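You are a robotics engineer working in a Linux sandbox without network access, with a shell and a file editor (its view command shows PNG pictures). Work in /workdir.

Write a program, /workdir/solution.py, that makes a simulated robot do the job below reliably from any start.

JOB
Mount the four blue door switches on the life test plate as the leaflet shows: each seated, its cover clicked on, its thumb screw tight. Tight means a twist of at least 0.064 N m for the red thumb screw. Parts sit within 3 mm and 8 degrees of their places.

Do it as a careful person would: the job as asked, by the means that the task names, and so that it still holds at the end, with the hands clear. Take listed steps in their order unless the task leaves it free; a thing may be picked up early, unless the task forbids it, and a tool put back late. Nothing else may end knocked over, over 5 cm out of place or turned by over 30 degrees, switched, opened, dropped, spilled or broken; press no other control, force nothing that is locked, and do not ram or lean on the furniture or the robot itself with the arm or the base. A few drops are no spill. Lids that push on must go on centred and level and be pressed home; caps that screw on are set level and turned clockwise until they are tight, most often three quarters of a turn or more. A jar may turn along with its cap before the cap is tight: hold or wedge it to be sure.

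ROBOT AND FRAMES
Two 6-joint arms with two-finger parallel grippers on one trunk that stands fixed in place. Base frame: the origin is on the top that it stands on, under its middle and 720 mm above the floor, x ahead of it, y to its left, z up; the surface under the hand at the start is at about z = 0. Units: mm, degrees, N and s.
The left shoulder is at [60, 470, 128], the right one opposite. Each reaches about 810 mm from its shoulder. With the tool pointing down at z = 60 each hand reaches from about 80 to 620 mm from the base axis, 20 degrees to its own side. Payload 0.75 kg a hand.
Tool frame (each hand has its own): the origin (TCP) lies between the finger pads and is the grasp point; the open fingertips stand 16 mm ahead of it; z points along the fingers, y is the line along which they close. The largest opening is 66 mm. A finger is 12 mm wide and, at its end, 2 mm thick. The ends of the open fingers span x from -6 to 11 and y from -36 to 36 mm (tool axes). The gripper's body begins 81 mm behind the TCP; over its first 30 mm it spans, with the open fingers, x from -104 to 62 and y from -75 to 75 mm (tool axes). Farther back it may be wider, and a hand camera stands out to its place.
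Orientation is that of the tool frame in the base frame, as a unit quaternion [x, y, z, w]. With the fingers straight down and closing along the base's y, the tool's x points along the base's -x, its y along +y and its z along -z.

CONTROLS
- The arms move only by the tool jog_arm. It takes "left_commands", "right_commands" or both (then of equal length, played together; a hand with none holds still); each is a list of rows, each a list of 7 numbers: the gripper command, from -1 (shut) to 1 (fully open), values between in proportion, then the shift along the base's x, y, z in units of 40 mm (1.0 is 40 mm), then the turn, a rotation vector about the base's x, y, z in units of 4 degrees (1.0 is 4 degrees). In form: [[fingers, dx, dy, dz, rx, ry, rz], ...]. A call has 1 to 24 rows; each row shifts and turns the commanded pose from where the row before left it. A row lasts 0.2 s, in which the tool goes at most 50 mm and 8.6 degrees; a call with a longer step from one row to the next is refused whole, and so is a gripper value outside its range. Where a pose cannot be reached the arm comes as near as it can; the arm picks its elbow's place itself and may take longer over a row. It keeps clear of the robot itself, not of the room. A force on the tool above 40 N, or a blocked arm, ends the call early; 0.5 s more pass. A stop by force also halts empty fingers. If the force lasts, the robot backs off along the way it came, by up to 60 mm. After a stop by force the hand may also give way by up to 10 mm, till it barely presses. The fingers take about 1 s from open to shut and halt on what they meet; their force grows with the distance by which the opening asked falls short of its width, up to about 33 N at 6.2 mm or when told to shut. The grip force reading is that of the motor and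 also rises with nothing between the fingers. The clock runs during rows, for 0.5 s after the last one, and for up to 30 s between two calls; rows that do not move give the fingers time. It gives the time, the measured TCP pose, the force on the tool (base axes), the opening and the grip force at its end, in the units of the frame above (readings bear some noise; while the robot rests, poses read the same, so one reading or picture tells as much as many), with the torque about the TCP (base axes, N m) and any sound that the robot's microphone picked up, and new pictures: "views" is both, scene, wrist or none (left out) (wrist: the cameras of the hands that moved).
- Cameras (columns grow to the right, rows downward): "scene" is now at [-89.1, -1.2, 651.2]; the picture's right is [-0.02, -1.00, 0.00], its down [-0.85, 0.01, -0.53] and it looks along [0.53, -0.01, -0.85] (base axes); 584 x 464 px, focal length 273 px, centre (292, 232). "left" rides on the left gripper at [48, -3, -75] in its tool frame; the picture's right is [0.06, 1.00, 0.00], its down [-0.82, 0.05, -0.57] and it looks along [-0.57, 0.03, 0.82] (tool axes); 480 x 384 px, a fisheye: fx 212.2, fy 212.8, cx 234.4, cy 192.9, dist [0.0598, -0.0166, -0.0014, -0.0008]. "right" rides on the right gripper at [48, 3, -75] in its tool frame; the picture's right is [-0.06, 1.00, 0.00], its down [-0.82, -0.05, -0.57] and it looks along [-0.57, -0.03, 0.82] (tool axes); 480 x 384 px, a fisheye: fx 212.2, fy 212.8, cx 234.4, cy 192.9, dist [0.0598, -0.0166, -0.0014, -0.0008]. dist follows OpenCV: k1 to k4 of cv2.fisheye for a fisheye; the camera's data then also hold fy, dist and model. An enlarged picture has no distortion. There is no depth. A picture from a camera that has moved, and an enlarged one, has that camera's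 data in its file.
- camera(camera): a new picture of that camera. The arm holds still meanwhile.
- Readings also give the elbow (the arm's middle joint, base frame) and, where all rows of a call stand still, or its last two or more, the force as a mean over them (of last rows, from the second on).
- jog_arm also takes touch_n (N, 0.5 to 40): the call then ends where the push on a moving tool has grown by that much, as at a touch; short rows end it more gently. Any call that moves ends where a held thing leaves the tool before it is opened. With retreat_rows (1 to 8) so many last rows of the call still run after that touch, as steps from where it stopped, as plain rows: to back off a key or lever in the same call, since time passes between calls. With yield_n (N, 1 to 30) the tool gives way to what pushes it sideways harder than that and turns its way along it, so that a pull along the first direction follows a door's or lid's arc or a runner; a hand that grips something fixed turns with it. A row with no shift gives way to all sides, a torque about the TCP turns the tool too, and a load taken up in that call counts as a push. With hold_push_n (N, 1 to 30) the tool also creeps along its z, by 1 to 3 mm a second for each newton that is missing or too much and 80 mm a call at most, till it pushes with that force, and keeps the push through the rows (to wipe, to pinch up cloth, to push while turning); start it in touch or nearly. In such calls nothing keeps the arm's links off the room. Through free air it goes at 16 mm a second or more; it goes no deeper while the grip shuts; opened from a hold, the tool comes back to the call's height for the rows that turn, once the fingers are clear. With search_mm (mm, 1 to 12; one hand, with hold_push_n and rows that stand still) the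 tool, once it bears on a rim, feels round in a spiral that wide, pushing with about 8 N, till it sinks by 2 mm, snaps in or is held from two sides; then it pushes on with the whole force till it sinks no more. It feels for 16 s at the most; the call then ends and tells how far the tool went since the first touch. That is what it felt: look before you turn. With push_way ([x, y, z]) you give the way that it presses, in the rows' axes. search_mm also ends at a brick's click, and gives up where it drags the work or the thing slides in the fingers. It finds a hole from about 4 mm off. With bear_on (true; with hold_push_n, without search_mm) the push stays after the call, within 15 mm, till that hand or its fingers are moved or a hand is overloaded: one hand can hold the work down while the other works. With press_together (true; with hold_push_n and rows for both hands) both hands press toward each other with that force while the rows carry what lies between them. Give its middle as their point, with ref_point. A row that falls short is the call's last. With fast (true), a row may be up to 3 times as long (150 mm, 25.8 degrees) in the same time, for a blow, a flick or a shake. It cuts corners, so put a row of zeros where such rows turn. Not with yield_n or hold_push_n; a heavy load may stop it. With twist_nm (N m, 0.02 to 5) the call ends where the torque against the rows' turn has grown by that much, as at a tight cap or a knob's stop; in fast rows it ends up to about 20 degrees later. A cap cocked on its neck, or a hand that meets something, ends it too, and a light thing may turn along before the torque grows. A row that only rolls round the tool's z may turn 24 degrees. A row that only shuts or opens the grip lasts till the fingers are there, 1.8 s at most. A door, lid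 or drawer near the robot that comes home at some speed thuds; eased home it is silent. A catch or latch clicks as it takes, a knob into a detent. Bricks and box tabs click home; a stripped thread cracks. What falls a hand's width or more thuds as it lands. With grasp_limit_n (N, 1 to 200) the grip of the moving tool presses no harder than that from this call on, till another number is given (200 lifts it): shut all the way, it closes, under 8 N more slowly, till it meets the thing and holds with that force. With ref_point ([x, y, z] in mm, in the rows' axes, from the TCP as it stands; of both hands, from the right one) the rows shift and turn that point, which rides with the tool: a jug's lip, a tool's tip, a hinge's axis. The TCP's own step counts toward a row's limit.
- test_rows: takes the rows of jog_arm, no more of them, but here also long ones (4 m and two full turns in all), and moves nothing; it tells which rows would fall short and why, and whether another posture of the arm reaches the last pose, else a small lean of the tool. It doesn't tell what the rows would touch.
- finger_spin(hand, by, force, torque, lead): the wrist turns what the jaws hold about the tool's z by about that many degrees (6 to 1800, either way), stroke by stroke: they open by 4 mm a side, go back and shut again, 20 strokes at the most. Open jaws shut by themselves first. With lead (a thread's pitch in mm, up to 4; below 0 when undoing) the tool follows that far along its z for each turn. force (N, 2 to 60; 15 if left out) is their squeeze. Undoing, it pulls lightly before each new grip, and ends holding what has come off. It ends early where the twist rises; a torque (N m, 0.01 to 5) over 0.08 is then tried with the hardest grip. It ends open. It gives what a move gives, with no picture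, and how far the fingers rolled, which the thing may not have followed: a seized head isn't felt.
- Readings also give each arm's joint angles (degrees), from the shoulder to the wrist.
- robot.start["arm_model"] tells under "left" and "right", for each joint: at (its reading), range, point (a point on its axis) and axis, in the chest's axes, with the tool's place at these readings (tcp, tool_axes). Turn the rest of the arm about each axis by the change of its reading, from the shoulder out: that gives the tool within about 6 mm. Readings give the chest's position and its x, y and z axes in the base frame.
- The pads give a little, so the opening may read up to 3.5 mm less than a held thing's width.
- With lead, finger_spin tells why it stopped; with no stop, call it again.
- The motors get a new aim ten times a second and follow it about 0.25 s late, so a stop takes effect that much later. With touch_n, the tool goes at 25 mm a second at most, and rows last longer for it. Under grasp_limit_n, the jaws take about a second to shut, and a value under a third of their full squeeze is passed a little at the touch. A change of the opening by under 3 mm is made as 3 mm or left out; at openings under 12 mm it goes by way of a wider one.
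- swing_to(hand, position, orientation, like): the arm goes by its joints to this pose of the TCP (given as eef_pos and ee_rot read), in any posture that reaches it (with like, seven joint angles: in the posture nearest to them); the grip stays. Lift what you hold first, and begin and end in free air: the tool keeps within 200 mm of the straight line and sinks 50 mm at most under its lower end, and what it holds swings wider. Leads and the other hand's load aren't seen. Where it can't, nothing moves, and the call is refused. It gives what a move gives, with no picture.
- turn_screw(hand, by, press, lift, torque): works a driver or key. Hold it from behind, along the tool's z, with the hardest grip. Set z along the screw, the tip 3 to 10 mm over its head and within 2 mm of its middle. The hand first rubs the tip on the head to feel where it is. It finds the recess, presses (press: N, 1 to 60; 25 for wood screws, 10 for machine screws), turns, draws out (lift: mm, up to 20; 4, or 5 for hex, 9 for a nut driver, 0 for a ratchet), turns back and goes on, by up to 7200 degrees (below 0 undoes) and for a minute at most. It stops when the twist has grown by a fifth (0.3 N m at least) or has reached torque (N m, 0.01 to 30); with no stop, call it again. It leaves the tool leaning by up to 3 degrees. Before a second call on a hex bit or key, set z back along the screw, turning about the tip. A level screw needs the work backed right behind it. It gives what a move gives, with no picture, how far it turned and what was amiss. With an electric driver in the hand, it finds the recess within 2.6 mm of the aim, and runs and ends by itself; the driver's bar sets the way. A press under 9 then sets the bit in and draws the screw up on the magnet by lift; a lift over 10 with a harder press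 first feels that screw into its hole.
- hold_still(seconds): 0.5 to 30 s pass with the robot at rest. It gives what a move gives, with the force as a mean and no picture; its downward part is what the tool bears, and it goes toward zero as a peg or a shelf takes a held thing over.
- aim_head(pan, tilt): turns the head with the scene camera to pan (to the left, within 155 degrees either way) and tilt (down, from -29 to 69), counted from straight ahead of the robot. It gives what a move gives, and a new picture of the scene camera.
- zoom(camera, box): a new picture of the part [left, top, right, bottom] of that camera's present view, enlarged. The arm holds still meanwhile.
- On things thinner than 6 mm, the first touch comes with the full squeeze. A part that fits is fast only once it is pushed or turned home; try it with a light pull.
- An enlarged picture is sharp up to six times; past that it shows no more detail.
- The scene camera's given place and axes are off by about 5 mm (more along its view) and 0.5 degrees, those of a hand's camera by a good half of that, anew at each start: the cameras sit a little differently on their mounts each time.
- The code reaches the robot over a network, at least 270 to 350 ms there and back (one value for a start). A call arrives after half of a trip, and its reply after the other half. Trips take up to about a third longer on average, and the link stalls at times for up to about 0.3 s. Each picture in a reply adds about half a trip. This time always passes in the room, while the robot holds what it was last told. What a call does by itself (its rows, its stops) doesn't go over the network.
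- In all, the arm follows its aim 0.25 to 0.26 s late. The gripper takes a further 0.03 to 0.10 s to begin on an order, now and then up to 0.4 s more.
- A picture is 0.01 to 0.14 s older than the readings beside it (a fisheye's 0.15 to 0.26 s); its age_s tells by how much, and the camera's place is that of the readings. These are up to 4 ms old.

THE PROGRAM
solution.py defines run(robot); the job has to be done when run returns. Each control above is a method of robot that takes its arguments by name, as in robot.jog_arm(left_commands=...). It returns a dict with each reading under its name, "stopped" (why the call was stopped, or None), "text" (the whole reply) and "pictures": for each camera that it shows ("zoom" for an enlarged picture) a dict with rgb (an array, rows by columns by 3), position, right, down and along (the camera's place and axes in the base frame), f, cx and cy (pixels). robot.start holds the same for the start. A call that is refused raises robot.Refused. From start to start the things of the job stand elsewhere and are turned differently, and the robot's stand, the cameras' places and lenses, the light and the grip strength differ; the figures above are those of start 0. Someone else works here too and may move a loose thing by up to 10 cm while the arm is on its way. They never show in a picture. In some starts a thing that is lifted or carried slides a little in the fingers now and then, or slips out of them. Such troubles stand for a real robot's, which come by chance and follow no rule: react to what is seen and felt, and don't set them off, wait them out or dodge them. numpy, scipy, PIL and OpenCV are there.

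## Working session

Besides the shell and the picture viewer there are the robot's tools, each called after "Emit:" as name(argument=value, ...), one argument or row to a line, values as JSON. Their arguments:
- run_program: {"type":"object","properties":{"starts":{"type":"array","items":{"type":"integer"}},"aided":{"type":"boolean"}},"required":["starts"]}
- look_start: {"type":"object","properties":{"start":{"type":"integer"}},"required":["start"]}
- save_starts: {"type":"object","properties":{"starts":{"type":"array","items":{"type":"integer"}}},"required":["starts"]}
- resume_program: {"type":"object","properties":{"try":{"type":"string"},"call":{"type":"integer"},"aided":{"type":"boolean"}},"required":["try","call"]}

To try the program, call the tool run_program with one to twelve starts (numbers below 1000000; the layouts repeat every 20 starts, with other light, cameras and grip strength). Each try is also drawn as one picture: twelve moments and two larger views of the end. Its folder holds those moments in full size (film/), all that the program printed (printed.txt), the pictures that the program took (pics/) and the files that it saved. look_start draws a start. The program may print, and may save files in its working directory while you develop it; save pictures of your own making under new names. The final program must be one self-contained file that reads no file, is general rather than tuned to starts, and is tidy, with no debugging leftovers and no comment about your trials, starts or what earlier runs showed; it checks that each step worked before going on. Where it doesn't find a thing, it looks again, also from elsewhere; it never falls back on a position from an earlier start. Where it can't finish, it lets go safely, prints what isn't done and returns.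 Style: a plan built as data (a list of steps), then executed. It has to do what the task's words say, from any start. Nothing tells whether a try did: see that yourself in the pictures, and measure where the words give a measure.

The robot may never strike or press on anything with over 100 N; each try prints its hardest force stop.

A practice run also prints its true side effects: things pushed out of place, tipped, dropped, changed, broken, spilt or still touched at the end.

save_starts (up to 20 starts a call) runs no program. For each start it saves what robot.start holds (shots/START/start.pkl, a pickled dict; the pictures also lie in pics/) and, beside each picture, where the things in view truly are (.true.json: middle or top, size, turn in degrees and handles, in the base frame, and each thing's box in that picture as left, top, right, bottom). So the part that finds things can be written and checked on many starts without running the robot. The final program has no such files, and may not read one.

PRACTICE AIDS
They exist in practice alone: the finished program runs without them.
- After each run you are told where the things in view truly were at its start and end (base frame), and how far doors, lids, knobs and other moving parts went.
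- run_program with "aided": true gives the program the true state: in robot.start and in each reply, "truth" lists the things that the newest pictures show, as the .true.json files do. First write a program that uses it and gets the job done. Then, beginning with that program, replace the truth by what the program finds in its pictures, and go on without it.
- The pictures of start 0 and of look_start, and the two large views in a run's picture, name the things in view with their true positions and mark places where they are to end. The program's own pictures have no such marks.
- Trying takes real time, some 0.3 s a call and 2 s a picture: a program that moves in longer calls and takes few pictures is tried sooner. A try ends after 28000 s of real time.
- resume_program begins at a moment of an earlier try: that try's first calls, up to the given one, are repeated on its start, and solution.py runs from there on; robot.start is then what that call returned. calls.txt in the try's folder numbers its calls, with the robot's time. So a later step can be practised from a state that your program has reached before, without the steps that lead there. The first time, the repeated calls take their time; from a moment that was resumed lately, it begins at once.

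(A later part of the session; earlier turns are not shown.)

```bash
cd /workdir && wc -l src/*.py dev/*.py && cat src/a_geometry.py src/b_body.py src/c_models.py
```

```text
    82 src/a_geometry.py
   112 src/b_body.py
   120 src/c_models.py
   246 src/d_vision.py
   243 src/e_arm.py
   182 src/f_survey.py
   226 src/g_plan.py
     9 dev/an1.py
    24 dev/an2.py
    15 dev/an3.py
    76 dev/base.py
    24 dev/cal1.py
    41 dev/cal2.py
    48 dev/core.py
    12 dev/data.py
    11 dev/dbg1.py
    90 dev/exp.py
    36 dev/exp_cal.py
    36 dev/exp_switch.py
    21 dev/fit1.py
    19 dev/fit2.py
    17 dev/fit3.py
    45 dev/fit4.py
    15 dev/hand1.py
    18 dev/lag1.py
    23 dev/lag2.py
    14 dev/lay.py
    14 dev/leaf1.py
    69 dev/pm.py
    12 dev/seg1.py
    34 dev/sim_plan.py
    19 dev/sv1.py
     9 dev/sv2.py
  1962 total
import itertools
from dataclasses import dataclass, replace
from functools import cache, cached_property, partial

import cv2
import numpy as np
from numpy.linalg import inv, norm
from scipy.optimize import least_squares
from scipy.spatial import ConvexHull
from scipy.spatial.transform import Rotation

cv2.setNumThreads(1)


# ---------------------------------------------------------------- geometry (mm, degrees)

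UP = np.array([0.0, 0.0, 1.0])


def rot(vector):
    """Rotation matrix of a rotation vector."""
    return cv2.Rodrigues(np.radians(np.asarray(vector, float)))[0]


def rotvec(matrix):
    return Rotation.from_matrix(matrix[:3, :3]).as_rotvec(degrees=True)


def pose(rotation=np.eye(3), position=(0, 0, 0)):
    matrix = np.eye(4)
    matrix[:3, :3], matrix[:3, 3] = rotation, position
    return matrix


def shift(x=0.0, y=0.0, z=0.0):
    return pose(position=(x, y, z))


def turn(x=0.0, y=0.0, z=0.0):
    return pose(rot((x, y, z)))


def twist(values):
    """The pose given by a shift and a rotation vector."""
    return pose(rot(values[3:]), values[:3])


def apply(frame, points):
    return np.asarray(points, float) @ frame[:3, :3].T + frame[:3, 3]


def unit(vectors):
    return vectors / np.maximum(norm(vectors, axis=-1, keepdims=True), 1e-9)


def angle_between(a, b):
    return np.degrees(np.arccos(np.clip(unit(np.asarray(a, float)) @ unit(np.asarray(b, float)), -1, 1)))


def least_turn(a, b):
    """The smallest rotation that takes direction a to direction b."""
    return rot(unit(np.cross(a, b)) * angle_between(a, b))


def turned_about(frame, rotation, point):
    """The frame after a rotation about a point."""
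    return shift(*point) @ pose(rotation) @ shift(*-np.asarray(point)) @ frame


def gap(a, b):
    """Distance and angle between two poses."""
    return norm(a[:3, 3] - b[:3, 3]), norm(rotvec(a[:3, :3] @ b[:3, :3].T))


def close(frames, other, distance, angle):
    """Which of the poses lie within a distance and an angle of another."""
    cosine = ((frames[..., :3, :3] * other[:3, :3]).sum((-1, -2)) - 1) / 2
    return (norm(frames[..., :3, 3] - other[:3, 3], axis=-1) < distance) & (cosine > np.cos(np.radians(angle)))


def blend(a, b, share):
    return pose(rot(rotvec(b[:3, :3] @ a[:3, :3].T) * share) @ a[:3, :3], a[:3, 3] + (b[:3, 3] - a[:3, 3]) * share)


# ---------------------------------------------------------------- solid models

ANY, BLUE, RED, GREEN, DARK, GREY, STEEL, MIRROR = range(8)   # what a surface looks like


def box(x0, x1, y0, y1, z0, z1):
    return np.array(list(itertools.product((x0, x1), (y0, y1), (z0, z1))), float)


def arc(x, y, radius, start=0, span=360, count=24):
    angles = np.radians(start + np.linspace(0, span, count, endpoint=span < 360))
    return np.c_[x + radius * np.cos(angles), y + radius * np.sin(angles)]


def at_height(outline, z):
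    return np.c_[outline, np.full(len(outline), z)]


def prism(outline, z0, z1):
    return np.vstack([at_height(outline, z0), at_height(outline, z1)])


def lathe(x, y, *profile, count=24):
    """Corners of a round solid about a vertical axis; the profile lists (radius, z)."""
    return np.vstack([at_height(arc(x, y, radius, count=count), z) for radius, z in profile])


class Body:
    """A thing made of convex solids, (corners, stuff) each, with level rings that mark its holes."""

    def __init__(self, solids, rings=(), spacing=1.5):
        self.solids = [corners for corners, _ in solids]
        self.stuff = [stuff for _, stuff in solids]
        self.corners = np.vstack([*self.solids, *rings])
        self.planes, self.balls, edges, first = [], [], [], 0
        for corners in self.solids:
            hull = ConvexHull(corners)
            self.planes.append(np.unique(hull.equations.round(5), axis=0))
            middle = (corners.min(0) + corners.max(0)) / 2
            self.balls.append((middle, norm(corners - middle, axis=1).max()))
            for face, (triangle, others) in enumerate(zip(hull.simplices, hull.neighbors)):
                for k, other in enumerate(others):
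                    normals = hull.equations[[face, other], :3]
                    if face < other and normals[0] @ normals[1] < 0.9999:
                        edges.append((*(first + np.delete(triangle, k)), normals, False))
            first += len(corners)
        for ring in rings:
            edges += [(first + k, first + (k + 1) % len(ring), np.array([UP, UP]), True) for k in range(len(ring))]
            first += len(ring)
        samples = []
        for i, j, normals, is_ring in edges:
            length = norm(self.corners[j] - self.corners[i])
            count = max(1, round(length / spacing))
            samples += [(i, j, (k + 0.5) / count, length / count, normals, is_ring) for k in range(count)]
        self.i, self.j, self.share, self.length, self.normals, self.is_ring = map(np.array, zip(*samples))
        run = self.corners[self.j] - self.corners[self.i]
        self.points, self.tangents = self.corners[self.i] + run * self.share[:, None], unit(run)
        self.sharp = self.is_ring | ((self.normals[:, 0] * self.normals[:, 1]).sum(1) < 0.85)
        self.low, self.high = self.corners.min(0), self.corners.max(0)
        self.middle, self.bounds = (self.low + self.high) / 2, box(*np.c_[self.low, self.high].ravel())

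    def cast(self, origin, rays):
        """Range, stuff and surface normal of what each unit ray meets first."""
        ranges, stuff, normals = np.full(len(rays), np.inf), np.full(len(rays), ANY), np.zeros((len(rays), 3))
        for planes, (middle, radius), material in zip(self.planes, self.balls, self.stuff):
            offset = middle - origin
            near = np.flatnonzero(offset @ offset - (rays @ offset) ** 2 <= radius ** 2)
            if not len(near):
                continue
            slope = rays[near] @ planes[:, :3].T
            slope[np.abs(slope) < 1e-9] = 1e-9
            reach = -(planes[:, :3] @ origin + planes[:, 3]) / slope
            entries = np.where(slope < 0, reach, -np.inf)
            entry = entries.max(1)
            hit = (entry < np.where(slope > 0, reach, np.inf).min(1)) & (entry > 0) & (entry < ranges[near])
            near = near[hit]
            ranges[near], stuff[near], normals[near] = entry[hit], material, planes[entries[hit].argmax(1), :3]
        return ranges, stuff, normals

    def distance(self, points, most=30.0):
        """How far each point lies outside, up to most; below zero inside."""
        distances = np.full(len(points), most)
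        near = np.flatnonzero((np.abs(points - self.middle) < (self.high - self.low) / 2 + most).all(1))
        for planes in self.planes if len(near) else ():
            distances[near] = np.minimum(distances[near], (points[near] @ planes[:, :3].T + planes[:, 3]).max(1))
        return distances

    def outline(self, eye, screens=()):
        """Edge samples that an eye sees past the screens, (body, pose) each, and the stuff on their two sides."""
        sight = self.points - eye
        facing = np.einsum("nkd,nd->nk", self.normals, sight) < 0
        index = np.flatnonzero(np.where(self.sharp, facing.any(1), facing[:, 0] != facing[:, 1]))
        ranges, rays = norm(sight[index], axis=1), unit(sight[index])
        across = np.cross(rays, self.tangents[index])
        keep = (self.cast(eye, rays)[0] > ranges - 0.4) & (norm(across, axis=1) > 0.3)
        for body, frame in screens:
            keep &= body.cast(apply(inv(frame), eye), rays @ frame[:3, :3])[0] > ranges
        index, across = index[keep], unit(across[keep])
        sides = np.vstack([sight[index] - 0.3 * across, sight[index] + 0.3 * across])
        ranges, stuff, normals = (v.reshape(2, len(index), *v.shape[1:]) for v in self.cast(eye, unit(sides)))
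        creased = ((normals[0] * normals[1]).sum(1) < 0.85) & (stuff[0] != MIRROR) & (stuff[0] != DARK)
        stepped = np.abs(np.minimum(ranges[0], 1e4) - np.minimum(ranges[1], 1e4)) > 2.5
        keep = self.is_ring[index] | (stuff[0] != stuff[1]) | ((stuff[0] != ANY) & (creased | stepped))
        stuff[:, self.is_ring[index]] = ANY
        return index[keep], across[keep], stuff[:, keep]


def near(things, point, reach):
    """Those of the things, (body, pose) each, that come within reach of a point."""
    return [(body, frame) for body, frame in things if body.distance(apply(inv(frame), [point]), reach)[0] < reach]


# ---------------------------------------------------------------- the things of the job
# A switch, a cover and a station have their origin under the plunger and x toward the screw hole.
# A screw has its origin at the tip and z toward the head. Fixtures have theirs on the bench.

HOLE = 27.5     # from the plunger to the screw hole
STATIONS = {"RR": -78, "RL": -26, "FR": 26, "FL": 78}   # along the plate's y
X, Y, Z = np.eye(3)


@dataclass
class Pinch:
    """Two opposite faces by which a part can be held."""
    centre: tuple
    axis: np.ndarray
    width: float
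    depth: float    # how far the fingertips should reach past the centre


@dataclass(eq=False)
class Kind:
    """One of the three kinds of parts."""
    name: str
    body: Body
    colour: int
    leans: dict         # turns from upright in which it may rest, and how unlikely and unhandy each is
    pinches: list       # it is mounted by the first
    home: np.ndarray    # its pose at a station
    most_tilt: float    # of the hand that mounts it
    spins: tuple = (0,)     # turns about its z that leave it the same

    def resting(self, lean, step=15):
        """Its poses on the bench with its middle over the origin, at every step of a full turn."""
        frame = pose(rot(lean)) @ shift(*-self.body.middle)
        return np.array([shift(z=-self.lowest(frame)) @ turn(z=yaw) @ frame for yaw in range(0, 360, step)])

    def lowest(self, frame):
        return apply(frame, self.body.corners)[:, 2].min()

    def alike(self, frame):
        """All the poses that look the same as this one."""
        if len(self.spins) > 1:
            frame = frame @ turn(z=np.degrees(np.arctan2(frame[2, 1], frame[2, 0])))
        return np.array([frame @ turn(z=spin) for spin in self.spins])


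@dataclass(eq=False)
class Part:
    kind: Kind
    frame: np.ndarray

    @property
    def middle(self):
        return apply(self.frame, self.kind.body.middle)


def make_switch():
    tab = np.vstack([[[-8.45, -8.5], [-8.45, 8.5]], arc(27.3, 0, 8.5, -90, 180, 11)])
    return Body([(box(-7, 5.35, -6.35, 6.35, 0, 25.1), BLUE),
                 (box(5.35, 8.7, -6.35, 6.35, 9.2, 25.1), BLUE),
                 (box(8.7, 16.4, -6.35, 6.35, 6.8, 25.1), BLUE),
                 (prism(tab, 25.1, 26.4), MIRROR),
                 (box(-7.25, 13.7, -7.15, 7.15, 26.4, 28), BLUE),
                 (lathe(0, 0, (2.7, 28), (2.7, 39.3), count=16), DARK)],
                [at_height(arc(HOLE, 0, 3.75, count=14), 26.4)])


def make_cover():
    rear = np.vstack([arc(-6.4, 6.5, 4.5, 90, 90, 6), arc(-6.4, -6.5, 4.5, 180, 90, 6), [[14, -11], [14, 11]]])
    front = np.vstack([[[14, -11], [14, 11]], arc(27.25, 0, 11, -90, 180, 13)])
    return Body([(prism(rear, 0, 5.45), GREY),
                 (prism(front, 0, 7.1), GREY),
                 (lathe(0, 0, (9.3, 5.45), (10.7, 9.4), (5.2, 14.7)), GREY),
                 (lathe(0, 0, (5, 14.7), (5, 18.5), count=20), GREY)],
                [at_height(arc(27.4, 0, 5, count=18), 7.1)])


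def make_screw():
    return Body([(lathe(0, 0, (1.8, 0), (1.8, 10.5), count=12), STEEL),
                 (lathe(0, 0, (7, 10.5), (7, 12.2)), STEEL),
                 (lathe(0, 0, (4.5, 12.2), (4.5, 24.6), count=16), STEEL),
                 (lathe(0, 0, (9.1, 24.6), (9.95, 25.4), (9.95, 35.8), (9.1, 36.6), count=32), RED)])


def make_plate():
    solids, rings = [(box(-33.6, 53, -111.2, 111.2, 0, 11.7), STEEL)], []
    solids += [(lathe(x, y, (4.1, 11.7), (4.1, 15.9), count=12), DARK) for x in (-25.1, 44.8) for y in (-103, 103)]
    for y in STATIONS.values():
        loops = [at_height([[x0, y - w], [x1, y - w], [x1, y + w], [x0, y + w]], z) for x0, x1, w, z in (
            (-11.7, 20.75, 11.9, 11.7), (-11.7, 20.75, 11.9, 27.8), (-8.8, 18.6, 8.65, 27.8),
            (-7.3, 17.1, 7.15, 26.3), (-7.3, 17.1, 7.15, 11.7))]
        solids += [(np.vstack([loop[[k, (k + 1) % 4]] for loop in loops]), GREEN) for k in range(4)]
        solids += [(box(5.9, 17.1, y - 7.15, y + 7.15, 11.7, 19.7), GREEN),
                   (lathe(HOLE, y, (5.15, 11.7), (5.15, 38.2), count=16), MIRROR)]
        rings.append(at_height(arc(HOLE, y, 3.25, count=12), 38.2))
    return Body(solids, rings, spacing=2)


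def make_fingers(opening):
    """The ends of both fingers, in the tool frame."""
    wedge = np.vstack([box(-1.7, 8.4, 0, 1.6, 16, 16), box(-16.2, 15.7, 3.95, 20.5, -24, -24)])[::2] + [0, opening / 2, 0]
    return Body([(wedge * [1, side, 1], DARK) for side in (1, -1)])


SWITCH = Kind("switch", make_switch(), BLUE, {(0, 29, 0): 0, (0, 0, 0): 0, (85, 0, 0): 0.05, (-85, 0, 0): 0.05, (0, 159, 0): 0.15},
              [Pinch((6, 0, 25.7), Y, 17, 7.7), Pinch((13.7, 0, 25.7), X, 44.3, 5)], shift(-0.5, 0, 13.3), 21)
COVER = Kind("cover", make_cover(), GREY, {(0, 0, 0): 0, (90, 0, 0): 0.04, (-90, 0, 0): 0.04, (0, 161, 0): 0.08},
             [Pinch((9, 0, 5), Y, 22, 3.8), Pinch((13.7, 0, 4.5), X, 49.2, 3.3)], shift(-0.5, 0, 37.3), 11)
SCREW = Kind("screw", make_screw(), RED, {(0, -90, 0): 0, (0, 180, 0): 0.05},
             [Pinch((0, 0, 30.6), Y, 20, 5), Pinch((0, 0, 18.3), Z, 36.6, 5)], shift(HOLE, 0, 37.5), 61, tuple(range(0, 360, 15)))
KINDS = (SWITCH, COVER, SCREW)

PLATE = make_plate()
HOLDER = Body([(box(-16, 16, -80, 80, 0, 16), DARK)], spacing=3)
CARRIER = Body([(box(-25, 25, -88, 88, 0, 16), DARK)], spacing=3)
LEAFLET = Body([(np.vstack([box(0, 153, -210, 210, 0, 0), box(153, 153, -210, 210, 265, 265)]), STEEL)], spacing=10)
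POLE = Body([(lathe(0, 0, (53, 0), (53, 8)), DARK), (box(-32, 30, -37, 37, 0, 70), DARK),
             (np.vstack([lathe(0, 0, (20, 60)), lathe(-70, 0, (20, 360))]), DARK)], spacing=10)
ARM_BASE = Body([(lathe(0, 0, (110, 0), (110, 20)), DARK), (lathe(0, 0, (75, 0), (75, 150)), DARK)], spacing=10)
```

```bash
cd /workdir && cat src/d_vision.py
```

```text
# ---------------------------------------------------------------- pictures and pose fitting

def ramp(values, low, high):
    return np.clip((values - low) / (high - low), 0, 1)


def camera_pose(data):
    axes = np.array([data["right"], data["down"], data["along"]], float).T
    return pose(Rotation.from_matrix(axes).as_matrix(), data["position"])


class Picture:
    """An undistorted picture; frame is the camera's pose in the space in which things are located."""

    def __init__(self, rgb, f, centre, frame, bright=None):
        self.rgb, self.f, self.centre, self.frame = np.asarray(rgb, np.uint8), f, centre, frame
        self.size = np.array(self.rgb.shape[1::-1])
        self.bright = bright or max(np.percentile(self.rgb[::4, ::4].max(2), 80), 60)
        self._blurred = {}

    @classmethod
    def of(cls, data, frame=None):
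        return cls(data["rgb"], data["f"], np.array([data["cx"], data["cy"]]) - 0.5, camera_pose(data) if frame is None else frame)

    def around(self, points, margin):
        """The part of the picture that shows these points, with a margin in mm."""
        pixels, margin = self.project(points), margin * self.scale(np.mean(points, 0))
        low = np.clip(pixels.min(0) - margin, 0, self.size - 24).astype(int)
        high = np.clip(pixels.max(0) + margin, low + 24, self.size).astype(int)
        return Picture(self.rgb[low[1]:high[1], low[0]:high[0]], self.f, self.centre - low, self.frame, self.bright)

    def halved(self):
        rgb = cv2.resize(self.rgb, None, fx=0.5, fy=0.5, interpolation=cv2.INTER_AREA)
        return Picture(rgb, self.f / 2, (self.centre - 0.5) / 2, self.frame, self.bright)

    @cached_property
    def stuff(self):
        """How much each pixel looks like each kind of stuff."""
        smooth = self.blurred(0.8)
        red, green, blue = np.moveaxis(np.log(smooth + 6), 2, 0)
        stuff = np.ones((8, *red.shape), np.float32)
        stuff[BLUE] = ramp(blue - green, 0.33, 0.5) * ramp(blue - red, 0.4, 0.6)
        stuff[RED] = ramp(red - green, 0.45, 0.8)
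        stuff[GREEN] = ramp(green - np.maximum(red, blue), 0.08, 0.24)
        plain = 1 - stuff[BLUE:DARK].max(0)
        stuff[DARK] = plain * ramp(smooth.max(2) / self.bright, 0.65, 0.4)
        stuff[GREY] = plain * ramp(blue - red, 0.45, 0.25)
        stuff[[STEEL, MIRROR]] = 0.3 + 0.7 * plain
        return stuff

    @cached_property
    def shade(self):
        """How bright each pixel is, compared with the bare bench around it."""
        brightness, plain = self.blurred(1.0).mean(2), self.stuff[GREY] > 0.5
        usual = np.median(brightness[plain]) if plain.any() else self.bright
        bench = cv2.medianBlur(np.where(plain & (brightness > 0.6 * usual), brightness, usual).astype(np.uint8), 61)
        return brightness / np.maximum(bench, 1)

    def covered(self, things):
        """The pixels in which these things, (body, pose) each, should show."""
        mask = np.zeros(self.rgb.shape[:2], np.uint8)
        for body, frame in things:
            for corners in body.solids:
                if apply(inv(self.frame) @ frame, corners)[:, 2].min() > 10:
                    cv2.fillConvexPoly(mask, cv2.convexHull(self.project(apply(frame, corners)).round().astype(np.int32)), 1)
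        return cv2.dilate(mask, np.ones((5, 5))) > 0

    def blurred(self, sigma):
        sigma = round(2 ** (round(2 * np.log2(sigma)) / 2), 2)
        if sigma not in self._blurred:
            self._blurred[sigma] = cv2.GaussianBlur(self.rgb.astype(np.float32), (0, 0), sigma)
        return self._blurred[sigma]

    def project(self, points):
        local = apply(inv(self.frame), points)
        return local[..., :2] / np.maximum(local[..., 2:], 1) * self.f + self.centre

    def holds(self, pixels, margin=3):
        return ((pixels >= margin) & (pixels < self.size - margin)).all(-1)

    def rays(self, pixels):
        return unit(np.insert((np.asarray(pixels) - self.centre) / self.f, 2, 1, axis=-1)) @ self.frame[:3, :3].T

    def on_level(self, pixel, z):
        """The point at height z that shows at a pixel."""
        ray = self.rays(pixel)
        return self.frame[:3, 3] + ray * (z - self.frame[2, 3]) / ray[2]

    def scale(self, point):
        """Pixels per mm at a point."""
        return self.f / max(apply(inv(self.frame), point)[2], 1)


def lookup(image, pixels):
    pixels = pixels.astype(np.float32)
    return cv2.remap(image, pixels[..., 0], pixels[..., 1], cv2.INTER_LINEAR, borderMode=cv2.BORDER_REPLICATE)


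class Trace:
    """The edges of a body that a picture should show, and where it does show them."""

    def __init__(self, picture, body, frame, screens=()):
        eye = apply(inv(frame), picture.frame[:3, 3])
        index, across, stuff = body.outline(eye, [(other, inv(frame) @ place) for other, place in screens])
        keep = picture.holds(picture.project(apply(frame, body.points[index])))
        self.picture, self.body = picture, body
        self.index, self.across, self.stuff = index[keep], across[keep], stuff[:, keep]
        self.points = body.points[self.index]
        plain = (self.stuff[0] == self.stuff[1]) & (self.stuff[0] != ANY)
        self.weight = body.length[self.index] * np.where(plain, 0.5, 1.0)
        self.scale = picture.scale(apply(frame, body.middle))
        self.lay(frame)

    def lay(self, frame):
        def project(points):
            return self.picture.project(apply(frame, points))
        self.pixels = project(self.points)
        self.tangent = unit(project(self.points + 0.1 * self.body.tangents[self.index]) - self.pixels)
        self.normal = self.tangent[:, ::-1] * [-1, 1]
        self.normal *= np.sign(((project(self.points + 0.1 * self.across) - self.pixels) * self.normal).sum(1))[:, None]

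    def match(self, frame, spread):
        """Seek each edge along its normal; spread (pixels) is how far off it is likely to be."""
        self.lay(frame)
        step = max(0.7, spread / 4)
        offsets = np.arange(-13, 14) * step
        line = self.pixels[:, None] + self.normal[:, None] * offsets[:, None]
        image = self.picture.blurred(max(0.7, 0.6 * step))
        aside = self.tangent[:, None] * max(1.5, step, 0.35 * self.scale)
        colour = sum(lookup(image, line + k * aside) for k in (-1, 0, 1)) / 3
        contrast = np.zeros(line.shape[:2])
        contrast[:, 1:-1] = norm(colour[:, 2:] - colour[:, :-2], axis=2)
        relative = contrast / (norm(colour, axis=2) + 40)
        score = np.maximum(relative - 0.008, 0) / (relative + 0.03)
        reach = int(np.clip(round(2.2 / step), 2, 3))
        for material in np.unique(self.stuff[self.stuff != ANY]):
            likeness = lookup(self.picture.stuff[material], line)
            for side, roll in ((0, reach), (1, -reach)):
                shown = np.roll(likeness, roll, 1)
                own, other = self.stuff[side] == material, self.stuff[1 - side] == material
                score[own] *= 0.1 + 0.9 * shown[own]
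                if material in (BLUE, RED, GREEN):
                    score[other & ~own] *= 1 - 0.85 * shown[other & ~own]
        score *= (contrast >= np.roll(contrast, 1, 1)) & (contrast > np.roll(contrast, -1, 1))
        score[:, :reach] = score[:, -reach:] = 0
        odds = (score * np.exp(-0.5 * (offsets / (1.5 * spread)) ** 2)) ** 2
        best = odds.argmax(1).clip(1, len(offsets) - 2)
        rows = np.arange(len(best))
        before, peak, after = (contrast[rows, best + k] for k in (-1, 0, 1))
        self.offset = offsets[best] + step * np.clip(0.5 * (after - before) / (2 * peak - before - after + 1e-6), -1, 1)
        self.target = self.pixels + self.normal * self.offset[:, None]
        self.strength = score[rows, best]
        self.trust = self.weight * self.strength * (odds[rows, best] / (odds.sum(1) + 1e-9)) ** 2

    def equations(self, frame, pivot):
        """Each edge's miss in pixels, and its change with a shift and a turn about the pivot."""
        camera = self.picture.frame
        world = apply(frame, self.points)
        local = apply(inv(camera), world)
        flat = local[:, :2] / local[:, 2:]
        miss = ((self.target - flat * self.picture.f - self.picture.centre) * self.normal).sum(1)
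        slope = np.c_[self.normal, -(self.normal * flat).sum(1)] * (self.picture.f / local[:, 2:]) @ camera[:3, :3].T
        return miss, np.c_[slope, np.radians(np.cross(world - pivot, slope))]

    @property
    def tolerance(self):
        return max(0.8, 0.22 * self.scale)


@dataclass
class Fit:
    frame: np.ndarray
    quality: float = 0.0    # share of the expected edges that were found in place; less where few are in view


def fit(picture, body, guess, spread=3.0, sigma=(10, 10, 10, 10, 10, 10), screens=()):
    """Refine a body's pose on a picture's edges.

    spread is how far off the guess may look (mm); sigma weighs the pull toward the guess (mm and degrees).
    """
    frame, stiffness = guess, np.diag(1 / np.square(sigma))
    trace = Trace(picture, body, frame, screens)
    spreads = np.geomspace(max(spread * trace.scale, 2.0), 1.5 * trace.tolerance, 4 + int(min(spread, 4)))
    for k, pixels in enumerate(spreads):
        if k in (2, len(spreads) - 1):
            trace = Trace(picture, body, frame, screens)
        if len(trace.index) < 10:
            return Fit(guess)
        trace.match(frame, pixels)
        for width in (1.5 * pixels, pixels, 0.7 * pixels):
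            pivot = apply(frame, body.middle)
            miss, slope = trace.equations(frame, pivot)
            weight = trace.trust / (1 + (miss / width) ** 2) ** 2 / (3 * width ** 2)
            drift = np.r_[apply(guess, body.middle) - pivot, rotvec(guess[:3, :3] @ frame[:3, :3].T)]
            step = np.linalg.solve(slope.T @ (slope * weight[:, None]) + stiffness, slope.T @ (miss * weight) + stiffness @ drift)
            frame = shift(*step[:3]) @ turned_about(frame, rot(step[3:]), pivot)
    miss = trace.equations(frame, pivot)[0]
    found = ramp(trace.strength, 0.1, 0.45) * np.exp(-0.5 * (miss / trace.tolerance) ** 2)
    return Fit(frame, found @ trace.weight / max(trace.weight.sum(), 150))


def search(picture, body, frames, radius, screens=(), keep=4):
    """Slide each of the poses across the picture by up to radius (mm); the best, as (score, pixel shift, pose)."""
    scale = picture.scale(apply(frames[0], body.middle))
    shrink = min(1.0, 1.3 / scale)
    image = cv2.resize(picture.blurred(max(0.7, 0.4 / shrink)), None, fx=shrink, fy=shrink, interpolation=cv2.INTER_AREA)
    level = norm(image, axis=2) + 40
    dx, dy = (cv2.Sobel(image, cv2.CV_32F, *order) / 4 / level[..., None] for order in ((1, 0), (0, 1)))
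    whole = np.sqrt((dx ** 2 + dy ** 2).sum(2)) + 1e-6
    layers = []
    for heading in np.arange(8) * np.pi / 8:
        along = norm(dx * np.cos(heading) + dy * np.sin(heading), axis=2)
        layers.append(cv2.dilate(((along / whole) ** 4 * ramp(whole, 0.015, 0.09)).astype(np.float32), np.ones((3, 3))))
    layers += [cv2.resize(layer, image.shape[1::-1], interpolation=cv2.INTER_AREA) for layer in picture.stuff]
    reach = int(radius * scale * shrink) + 1
    layers = np.pad(np.array(layers), ((0, 0), (reach, reach), (reach, reach)), constant_values=0.2)
    windows = np.lib.stride_tricks.sliding_window_view(layers, (2 * reach + 1, 2 * reach + 1), axis=(1, 2))

    def votes(layer, pixels, weight):
        u, v = np.clip(np.rint((pixels + 0.5) * shrink - 0.5).astype(int), 0, np.array(image.shape[1::-1]) - 1).T
        return np.tensordot(weight.astype(np.float32), windows[layer, v, u], 1)

    found = []
    for frame in frames:
        trace = Trace(picture, body, frame, screens)
        if len(trace.index) < 10:
            continue
        heading = np.rint(np.arctan2(trace.normal[:, 1], trace.normal[:, 0]) * 8 / np.pi).astype(int) % 8
        score = votes(heading, trace.pixels, trace.weight)
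        for side, sign in ((0, -1), (1, 1)):
            border = (trace.stuff[side] != trace.stuff[1 - side]) & np.isin(trace.stuff[side], (BLUE, RED, GREEN))
            inward = sign * trace.normal[border] * max(scale, 1.5)
            for way in (1, -1) if border.any() else ():
                score += way * votes(8 + trace.stuff[side][border], trace.pixels[border] + way * inward, trace.weight[border])
        score /= trace.weight.sum() ** 0.75
        v, u = np.unravel_index(score.argmax(), score.shape)
        found.append((score[v, u], (np.array([u, v]) - reach) / shrink, frame))
    return sorted(found, key=lambda item: -item[0])[:keep]


def slid_level(picture, body, frame, pixels):
    """The pose moved at its own height so that it shows shifted by so many pixels."""
    middle = apply(frame, body.middle)
    return shift(*(picture.on_level(picture.project(middle) + pixels, middle[2]) - middle)) @ frame
```

```bash
cd /workdir && cat src/e_arm.py
```

```text
# ---------------------------------------------------------------- the arms

UPPER_ARM, FOREARM, HAND, ELBOW_BEND = 305.94, 300.0, 199.7, 11.31
SAG = np.array([0, 0.215, 0.17, 0.95, 0.62, 0])             # how far a joint sags, degrees for each N m of weight
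FRICTION = np.array([0.29, 0.145, 0.25, 0.12, 0.12, 0.27])  # how far it trails its aim, degrees
LOAD_FRICTION = np.array([0, 0.093, 0.093, 0.2, 0.2, 0])    # and how much farther for each N m
ERROR_SPREAD = np.array([1.5, 0.8, 0.8, 3, 2, 2.5, 6, 6, 6, 0.7, 0.7, 0.7, 0.5, 0.5, 0.5, 0.3, 0.3, 0.3])
BENCH_MIDDLE = np.array([280.0, 50, 0])
DOWN = turn(y=180)


class Trouble(Exception):
    """A step did not work out; the scene has to be looked at anew."""


class Linkage:
    """Kinematics of one arm."""

    def __init__(self, side):
        self.sign = 1 if side == "right" else -1
        self.shoulder = np.array([60.0, -470 * self.sign, 128])

    def links(self, joints):
        """The frames at the shoulder, the elbow, the wrist and the tool."""
        a, b, c, d, e, f = joints
        shoulder = shift(*self.shoulder) @ turn(z=self.sign * a)
        elbow = shoulder @ turn(y=b + ELBOW_BEND) @ shift(z=UPPER_ARM) @ turn(y=c - ELBOW_BEND)
        wrist = elbow @ shift(z=FOREARM) @ turn(z=self.sign * d) @ turn(y=e)
        return shoulder, elbow, wrist, wrist @ turn(z=self.sign * f) @ shift(z=HAND)

    def tool(self, joints):
        return self.links(joints)[3]

    def solve(self, tools):
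        """Joint angles for a tool pose, or for an array of them."""
        x, y, z = np.moveaxis(tools[..., :3, 3] - HAND * tools[..., :3, 2] - self.shoulder, -1, 0)
        heading, out = np.arctan2(y, x), np.hypot(x, y)
        bend = np.arccos(np.clip((out ** 2 + z ** 2 - UPPER_ARM ** 2 - FOREARM ** 2) / (2 * UPPER_ARM * FOREARM), -1, 1))
        lean = np.arctan2(out, z) - np.arctan2(FOREARM * np.sin(bend), UPPER_ARM + FOREARM * np.cos(bend))
        cos_h, sin_h, cos_p, sin_p = np.cos(heading), np.sin(heading), np.cos(lean + bend), np.sin(lean + bend)
        forearm = np.stack([cos_h * cos_p, sin_h * cos_p, -sin_p, -sin_h, cos_h, 0 * x, cos_h * sin_p, sin_h * sin_p, cos_p], -1)
        rest = forearm.reshape(*np.shape(x), 3, 3) @ tools[..., :3, :3]
        angles = [self.sign * heading, lean, bend, self.sign * np.arctan2(rest[..., 1, 2], rest[..., 0, 2]),
                  np.arccos(np.clip(rest[..., 2, 2], -1, 1)), self.sign * np.arctan2(rest[..., 2, 1], -rest[..., 2, 0])]
        return np.degrees(np.stack(angles, -1)) + [0, -ELBOW_BEND, ELBOW_BEND, 0, 0, 0]

    def jacobian(self, joints, point):
        """Shift of a point that rides with the tool (mm) and turn of the tool (degrees), per degree of each joint."""
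        shoulder, elbow, wrist, _ = self.links(joints)
        hinges = ((shoulder, 2, self.sign), (shoulder, 1, 1), (elbow, 1, 1), (elbow, 2, self.sign), (wrist, 1, 1), (wrist, 2, self.sign))
        axes = np.array([sign * frame[:3, axis] for frame, axis, sign in hinges])
        levers = np.array([point - frame[:3, 3] for frame, _, _ in hinges])
        return np.c_[np.radians(np.cross(axes, levers)), axes].T

    def lag(self, joints):
        """How far the motors must aim ahead of the joints against the arm's weight, and against friction."""
        shoulder, elbow, wrist, tool = (frame[:3, 3] for frame in self.links(joints))
        torque = np.zeros(6)
        for weight, point, count in ((5.9, (shoulder + elbow) / 2, 2), (6.9, (elbow + wrist) / 2, 4), (6.4, 0.58 * wrist + 0.42 * tool, 6)):
            torque[:count] -= weight * np.degrees(self.jacobian(joints, point)[2, :count]) / 1000
        return -SAG * torque, FRICTION + LOAD_FRICTION * np.abs(torque)


class Arm:
    """One arm, moved by its joints. Poses are true ones: the readings corrected by what the hand camera has shown."""

    def __init__(self, robot, side):
        self.robot, self.side, self.linkage = robot, side, Linkage(side)
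        self.lens = robot.start["pictures"][side]
        self.take(robot.start)
        self.aim, self.grip = self.read, 1.0
        self.stated_mount = inv(self.linkage.tool(self.read)) @ camera_pose(self.lens)
        self.measured_mount = self.stated_mount
        self.sightings = []
        self.adopt(np.zeros(18))

    def take(self, reply):
        self.reply = reply
        rotation = Rotation.from_quat(reply[self.side + "_ee_rot"]).as_matrix()
        self.read = self.linkage.solve(pose(rotation, reply[self.side + "_eef_pos"]))
        self.opening = reply[self.side + "_opening"]

    def adopt(self, errors):
        """Take these as the errors of the joints' readings, of the arm's stand and of its camera's mount."""
        self.errors, self.offsets = errors, errors[:6]
        self.base = shift(*BENCH_MIDDLE) @ twist(errors[6:12]) @ shift(*-BENCH_MIDDLE)
        self.mount = twist(errors[12:]) @ self.measured_mount

    def calibrate(self, seen, known):
        """Refit the errors with one more sighting of a fixture whose pose is known."""
        self.sightings.append((self.read, inv(self.pose @ self.mount) @ seen @ inv(known)))

        def misses(errors):
            self.adopt(errors)
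            rows = [errors / ERROR_SPREAD]
            for read, view in self.sightings:
                tool = self.tool(read)
                error, spot = tool @ self.mount @ view, apply(tool, (0, 0, 50))
                rows.append(np.r_[(apply(error, spot) - spot) / 0.4, rotvec(error) / 0.2])
            return np.concatenate(rows)

        self.adopt(least_squares(misses, self.errors, method="lm", x_scale=ERROR_SPREAD, xtol=1e-4, ftol=1e-4).x)

    def tool(self, read):
        return self.base @ self.linkage.tool(read + self.offsets)

    def solve(self, tools):
        """The readings at which the tool has these poses."""
        return self.linkage.solve(inv(self.base) @ tools) - self.offsets

    @property
    def pose(self):
        return self.tool(self.read)

    @property
    def fingers(self):
        return make_fingers(self.opening), self.pose

    def between(self, start, end, mm=36.0, degrees=7.5):
        """Joint angles at even steps from start to end, each short enough for a row."""
        count = 1
        while True:
            steps = [start + (end - start) * k / count for k in range(count + 1)]
            tools = [self.linkage.tool(step) for step in steps]
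            excess = max(np.max(np.array(gap(a, b)) / (mm, degrees)) for a, b in zip(tools, tools[1:]))
            if excess <= 1 and np.abs(end - start).max() < 1.5 * degrees * count:
                return steps[1:]
            count = max(count + 1, int(count * excess))

    def rows(self, aims):
        tools = [self.linkage.tool(aim) for aim in [self.aim, *aims]]
        shifts = np.diff(np.round([tool[:3, 3] for tool in tools], 1), axis=0)    # the robot rounds shifts to 0.1 mm
        return [[self.grip, *(step / 40).tolist(), *(rotvec(b[:3, :3] @ a[:3, :3].T) / 4).tolist()]
                for step, a, b in zip(shifts, tools, tools[1:])]

    def play(self, aims, **options):
        """Send the motors through these aims, a row each."""
        for first in range(0, len(aims), 24):
            batch = aims[first:first + 24]
            self.take(self.robot.jog_arm(**{self.side + "_commands": self.rows(batch)}, **options))
            self.aim = batch[-1]
            if self.reply["stopped"] or "out of reach" in self.reply["text"]:
                reason = self.reply["stopped"] or "out of reach"
                self.anchor()
                raise Trouble(f"the {self.side} arm was held up ({reason})")

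    def anchor(self):
        """Give the motors a known aim that keeps the arm where it is."""
        self.aim = self.aim_for(self.read, 0)
        tool = self.linkage.tool(self.aim)
        self.take(self.robot.swing_to(hand=self.side, position=tool[:3, 3].round(1).tolist(),
                                      orientation=Rotation.from_matrix(tool[:3, :3]).as_quat().tolist()))

    def aim_for(self, wanted, way):
        """Where the motors must aim for the joints to come to rest at wanted, turning that way (-1 to 1)."""
        sag, friction = self.linkage.lag(wanted)
        return wanted + sag + way * friction

    def travel(self, postures):
        """Go through postures in free air, with a short halt at each."""
        aims, start = [self.aim], self.read
        for wanted in postures:
            aims += self.between(aims[-1], self.aim_for(wanted, np.clip((wanted - start) / 0.2, -1, 1)))
            aims.append(aims[-1])
            start = wanted
        self.play(aims[1:])

    def glide(self, goal, mm=5.0):
        """Go to a near pose in a straight line, taking up the joints' friction at once."""
        distance, angle = gap(self.pose, goal)
        count = int(max(distance / mm, angle / (0.6 * mm))) + 1
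        path = self.solve(np.array([blend(self.pose, goal, k / count) for k in range(count + 1)]))
        way = np.clip((path[-1] - path[0]) / 0.2, -1, 1)
        aims = [self.aim_for(wanted, way * (1 if k else 0.8)) for k, wanted in enumerate(path)]
        self.play(self.between(self.aim, aims[0]) + aims[1:])

    def settle(self, goal, point, within=0.8, height=1.5, tries=6):
        """Glide to a pose till a point of the tool frame lies that near to its place, sideways and in height."""
        for _ in range(tries):
            self.glide(goal)
            miss = apply(self.pose, point) - apply(goal, point)
            if norm(miss[:2]) < within and abs(miss[2]) < height:
                break

    def relax(self):
        """Stop pushing."""
        self.play(self.between(self.aim, self.aim_for(self.read, 0), mm=8))

    def set_opening(self, opening):
        self.grip = float(np.clip(opening / 33 - 1, -1, 1))
        self.play([self.aim])

    @property
    def holding(self):
        return self.grip < -0.9 and self.opening > 5

    def push_down(self, force, **options):
        """Press straight down for a moment; tells whether something was heard to snap."""
        rows = [[self.grip, 0, 0, 0, 0, 0, 0]] * 3
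        self.take(self.robot.jog_arm(**{self.side + "_commands": rows}, hold_push_n=force, push_way=[0, 0, -1], **options))
        snapped = any(line.startswith("heard") and ("snap" in line or "click" in line) for line in self.reply["text"].splitlines())
        self.anchor()
        return snapped

    def roll(self, angle, step, **options):
        """Turn the wrist clockwise, as the hand sees it, to this angle; tells whether a twist ended the turn."""
        aims = [self.aim + np.eye(6)[5] * change for change in
                np.linspace(0, self.linkage.sign * angle - self.aim[5], int(abs(self.linkage.sign * angle - self.aim[5]) / step) + 2)[1:]]
        for first in range(0, len(aims), 24):
            batch = aims[first:first + 24]
            self.take(self.robot.jog_arm(**{self.side + "_commands": self.rows(batch)}, **options))
            self.aim = batch[-1]
            if self.reply["stopped"]:
                self.anchor()
                return True
        return False

    def look(self, points, least=30):
        """An enlarged picture of the hand camera that takes in these points."""
        local = apply(inv(self.pose @ self.mount), points)
        local[:, 2] = np.maximum(local[:, 2], 0.4 * norm(local, axis=1))
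        matrix = np.array([[self.lens["f"], 0, self.lens["cx"]], [0, self.lens["fy"], self.lens["cy"]], [0, 0, 1]])
        pixels = cv2.fisheye.distortPoints((local[:, :2] / local[:, 2:])[None], matrix, np.array(self.lens["dist"], float))[0]
        half = np.clip(np.ptp(pixels, axis=0).max() / 2, least, 130)
        middle = np.clip((pixels.min(0) + pixels.max(0)) / 2, half + 20, np.array(self.lens["rgb"].shape[1::-1]) - half - 20)
        data = self.robot.zoom(camera=self.side, box=np.r_[middle - half, middle + half].round().astype(int).tolist())["pictures"]["zoom"]
        self.read = self.linkage.solve(camera_pose(data) @ inv(self.stated_mount))
        return Picture.of(data, self.pose @ self.mount)

    def measure_mount(self):
        """Find where the camera truly sits by the fingertips in its picture."""
        fingers, frame = self.fingers
        picture = self.look(apply(frame, box(-5, 15, -48, 48, -15, 25)))
        _, pixels, _ = search(picture, fingers, [frame], 10)[0]
        middle = apply(frame, fingers.middle)
        guess = shift(*picture.frame[:3, :2] @ pixels / picture.scale(middle)) @ frame
        found = fit(picture, fingers, guess, sigma=(5, 5, 5, 0.15, 0.15, 0.15))
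        if found.quality > 0.4:
            self.measured_mount = inv(found.frame) @ picture.frame
            self.adopt(self.errors)
        return found.quality
```

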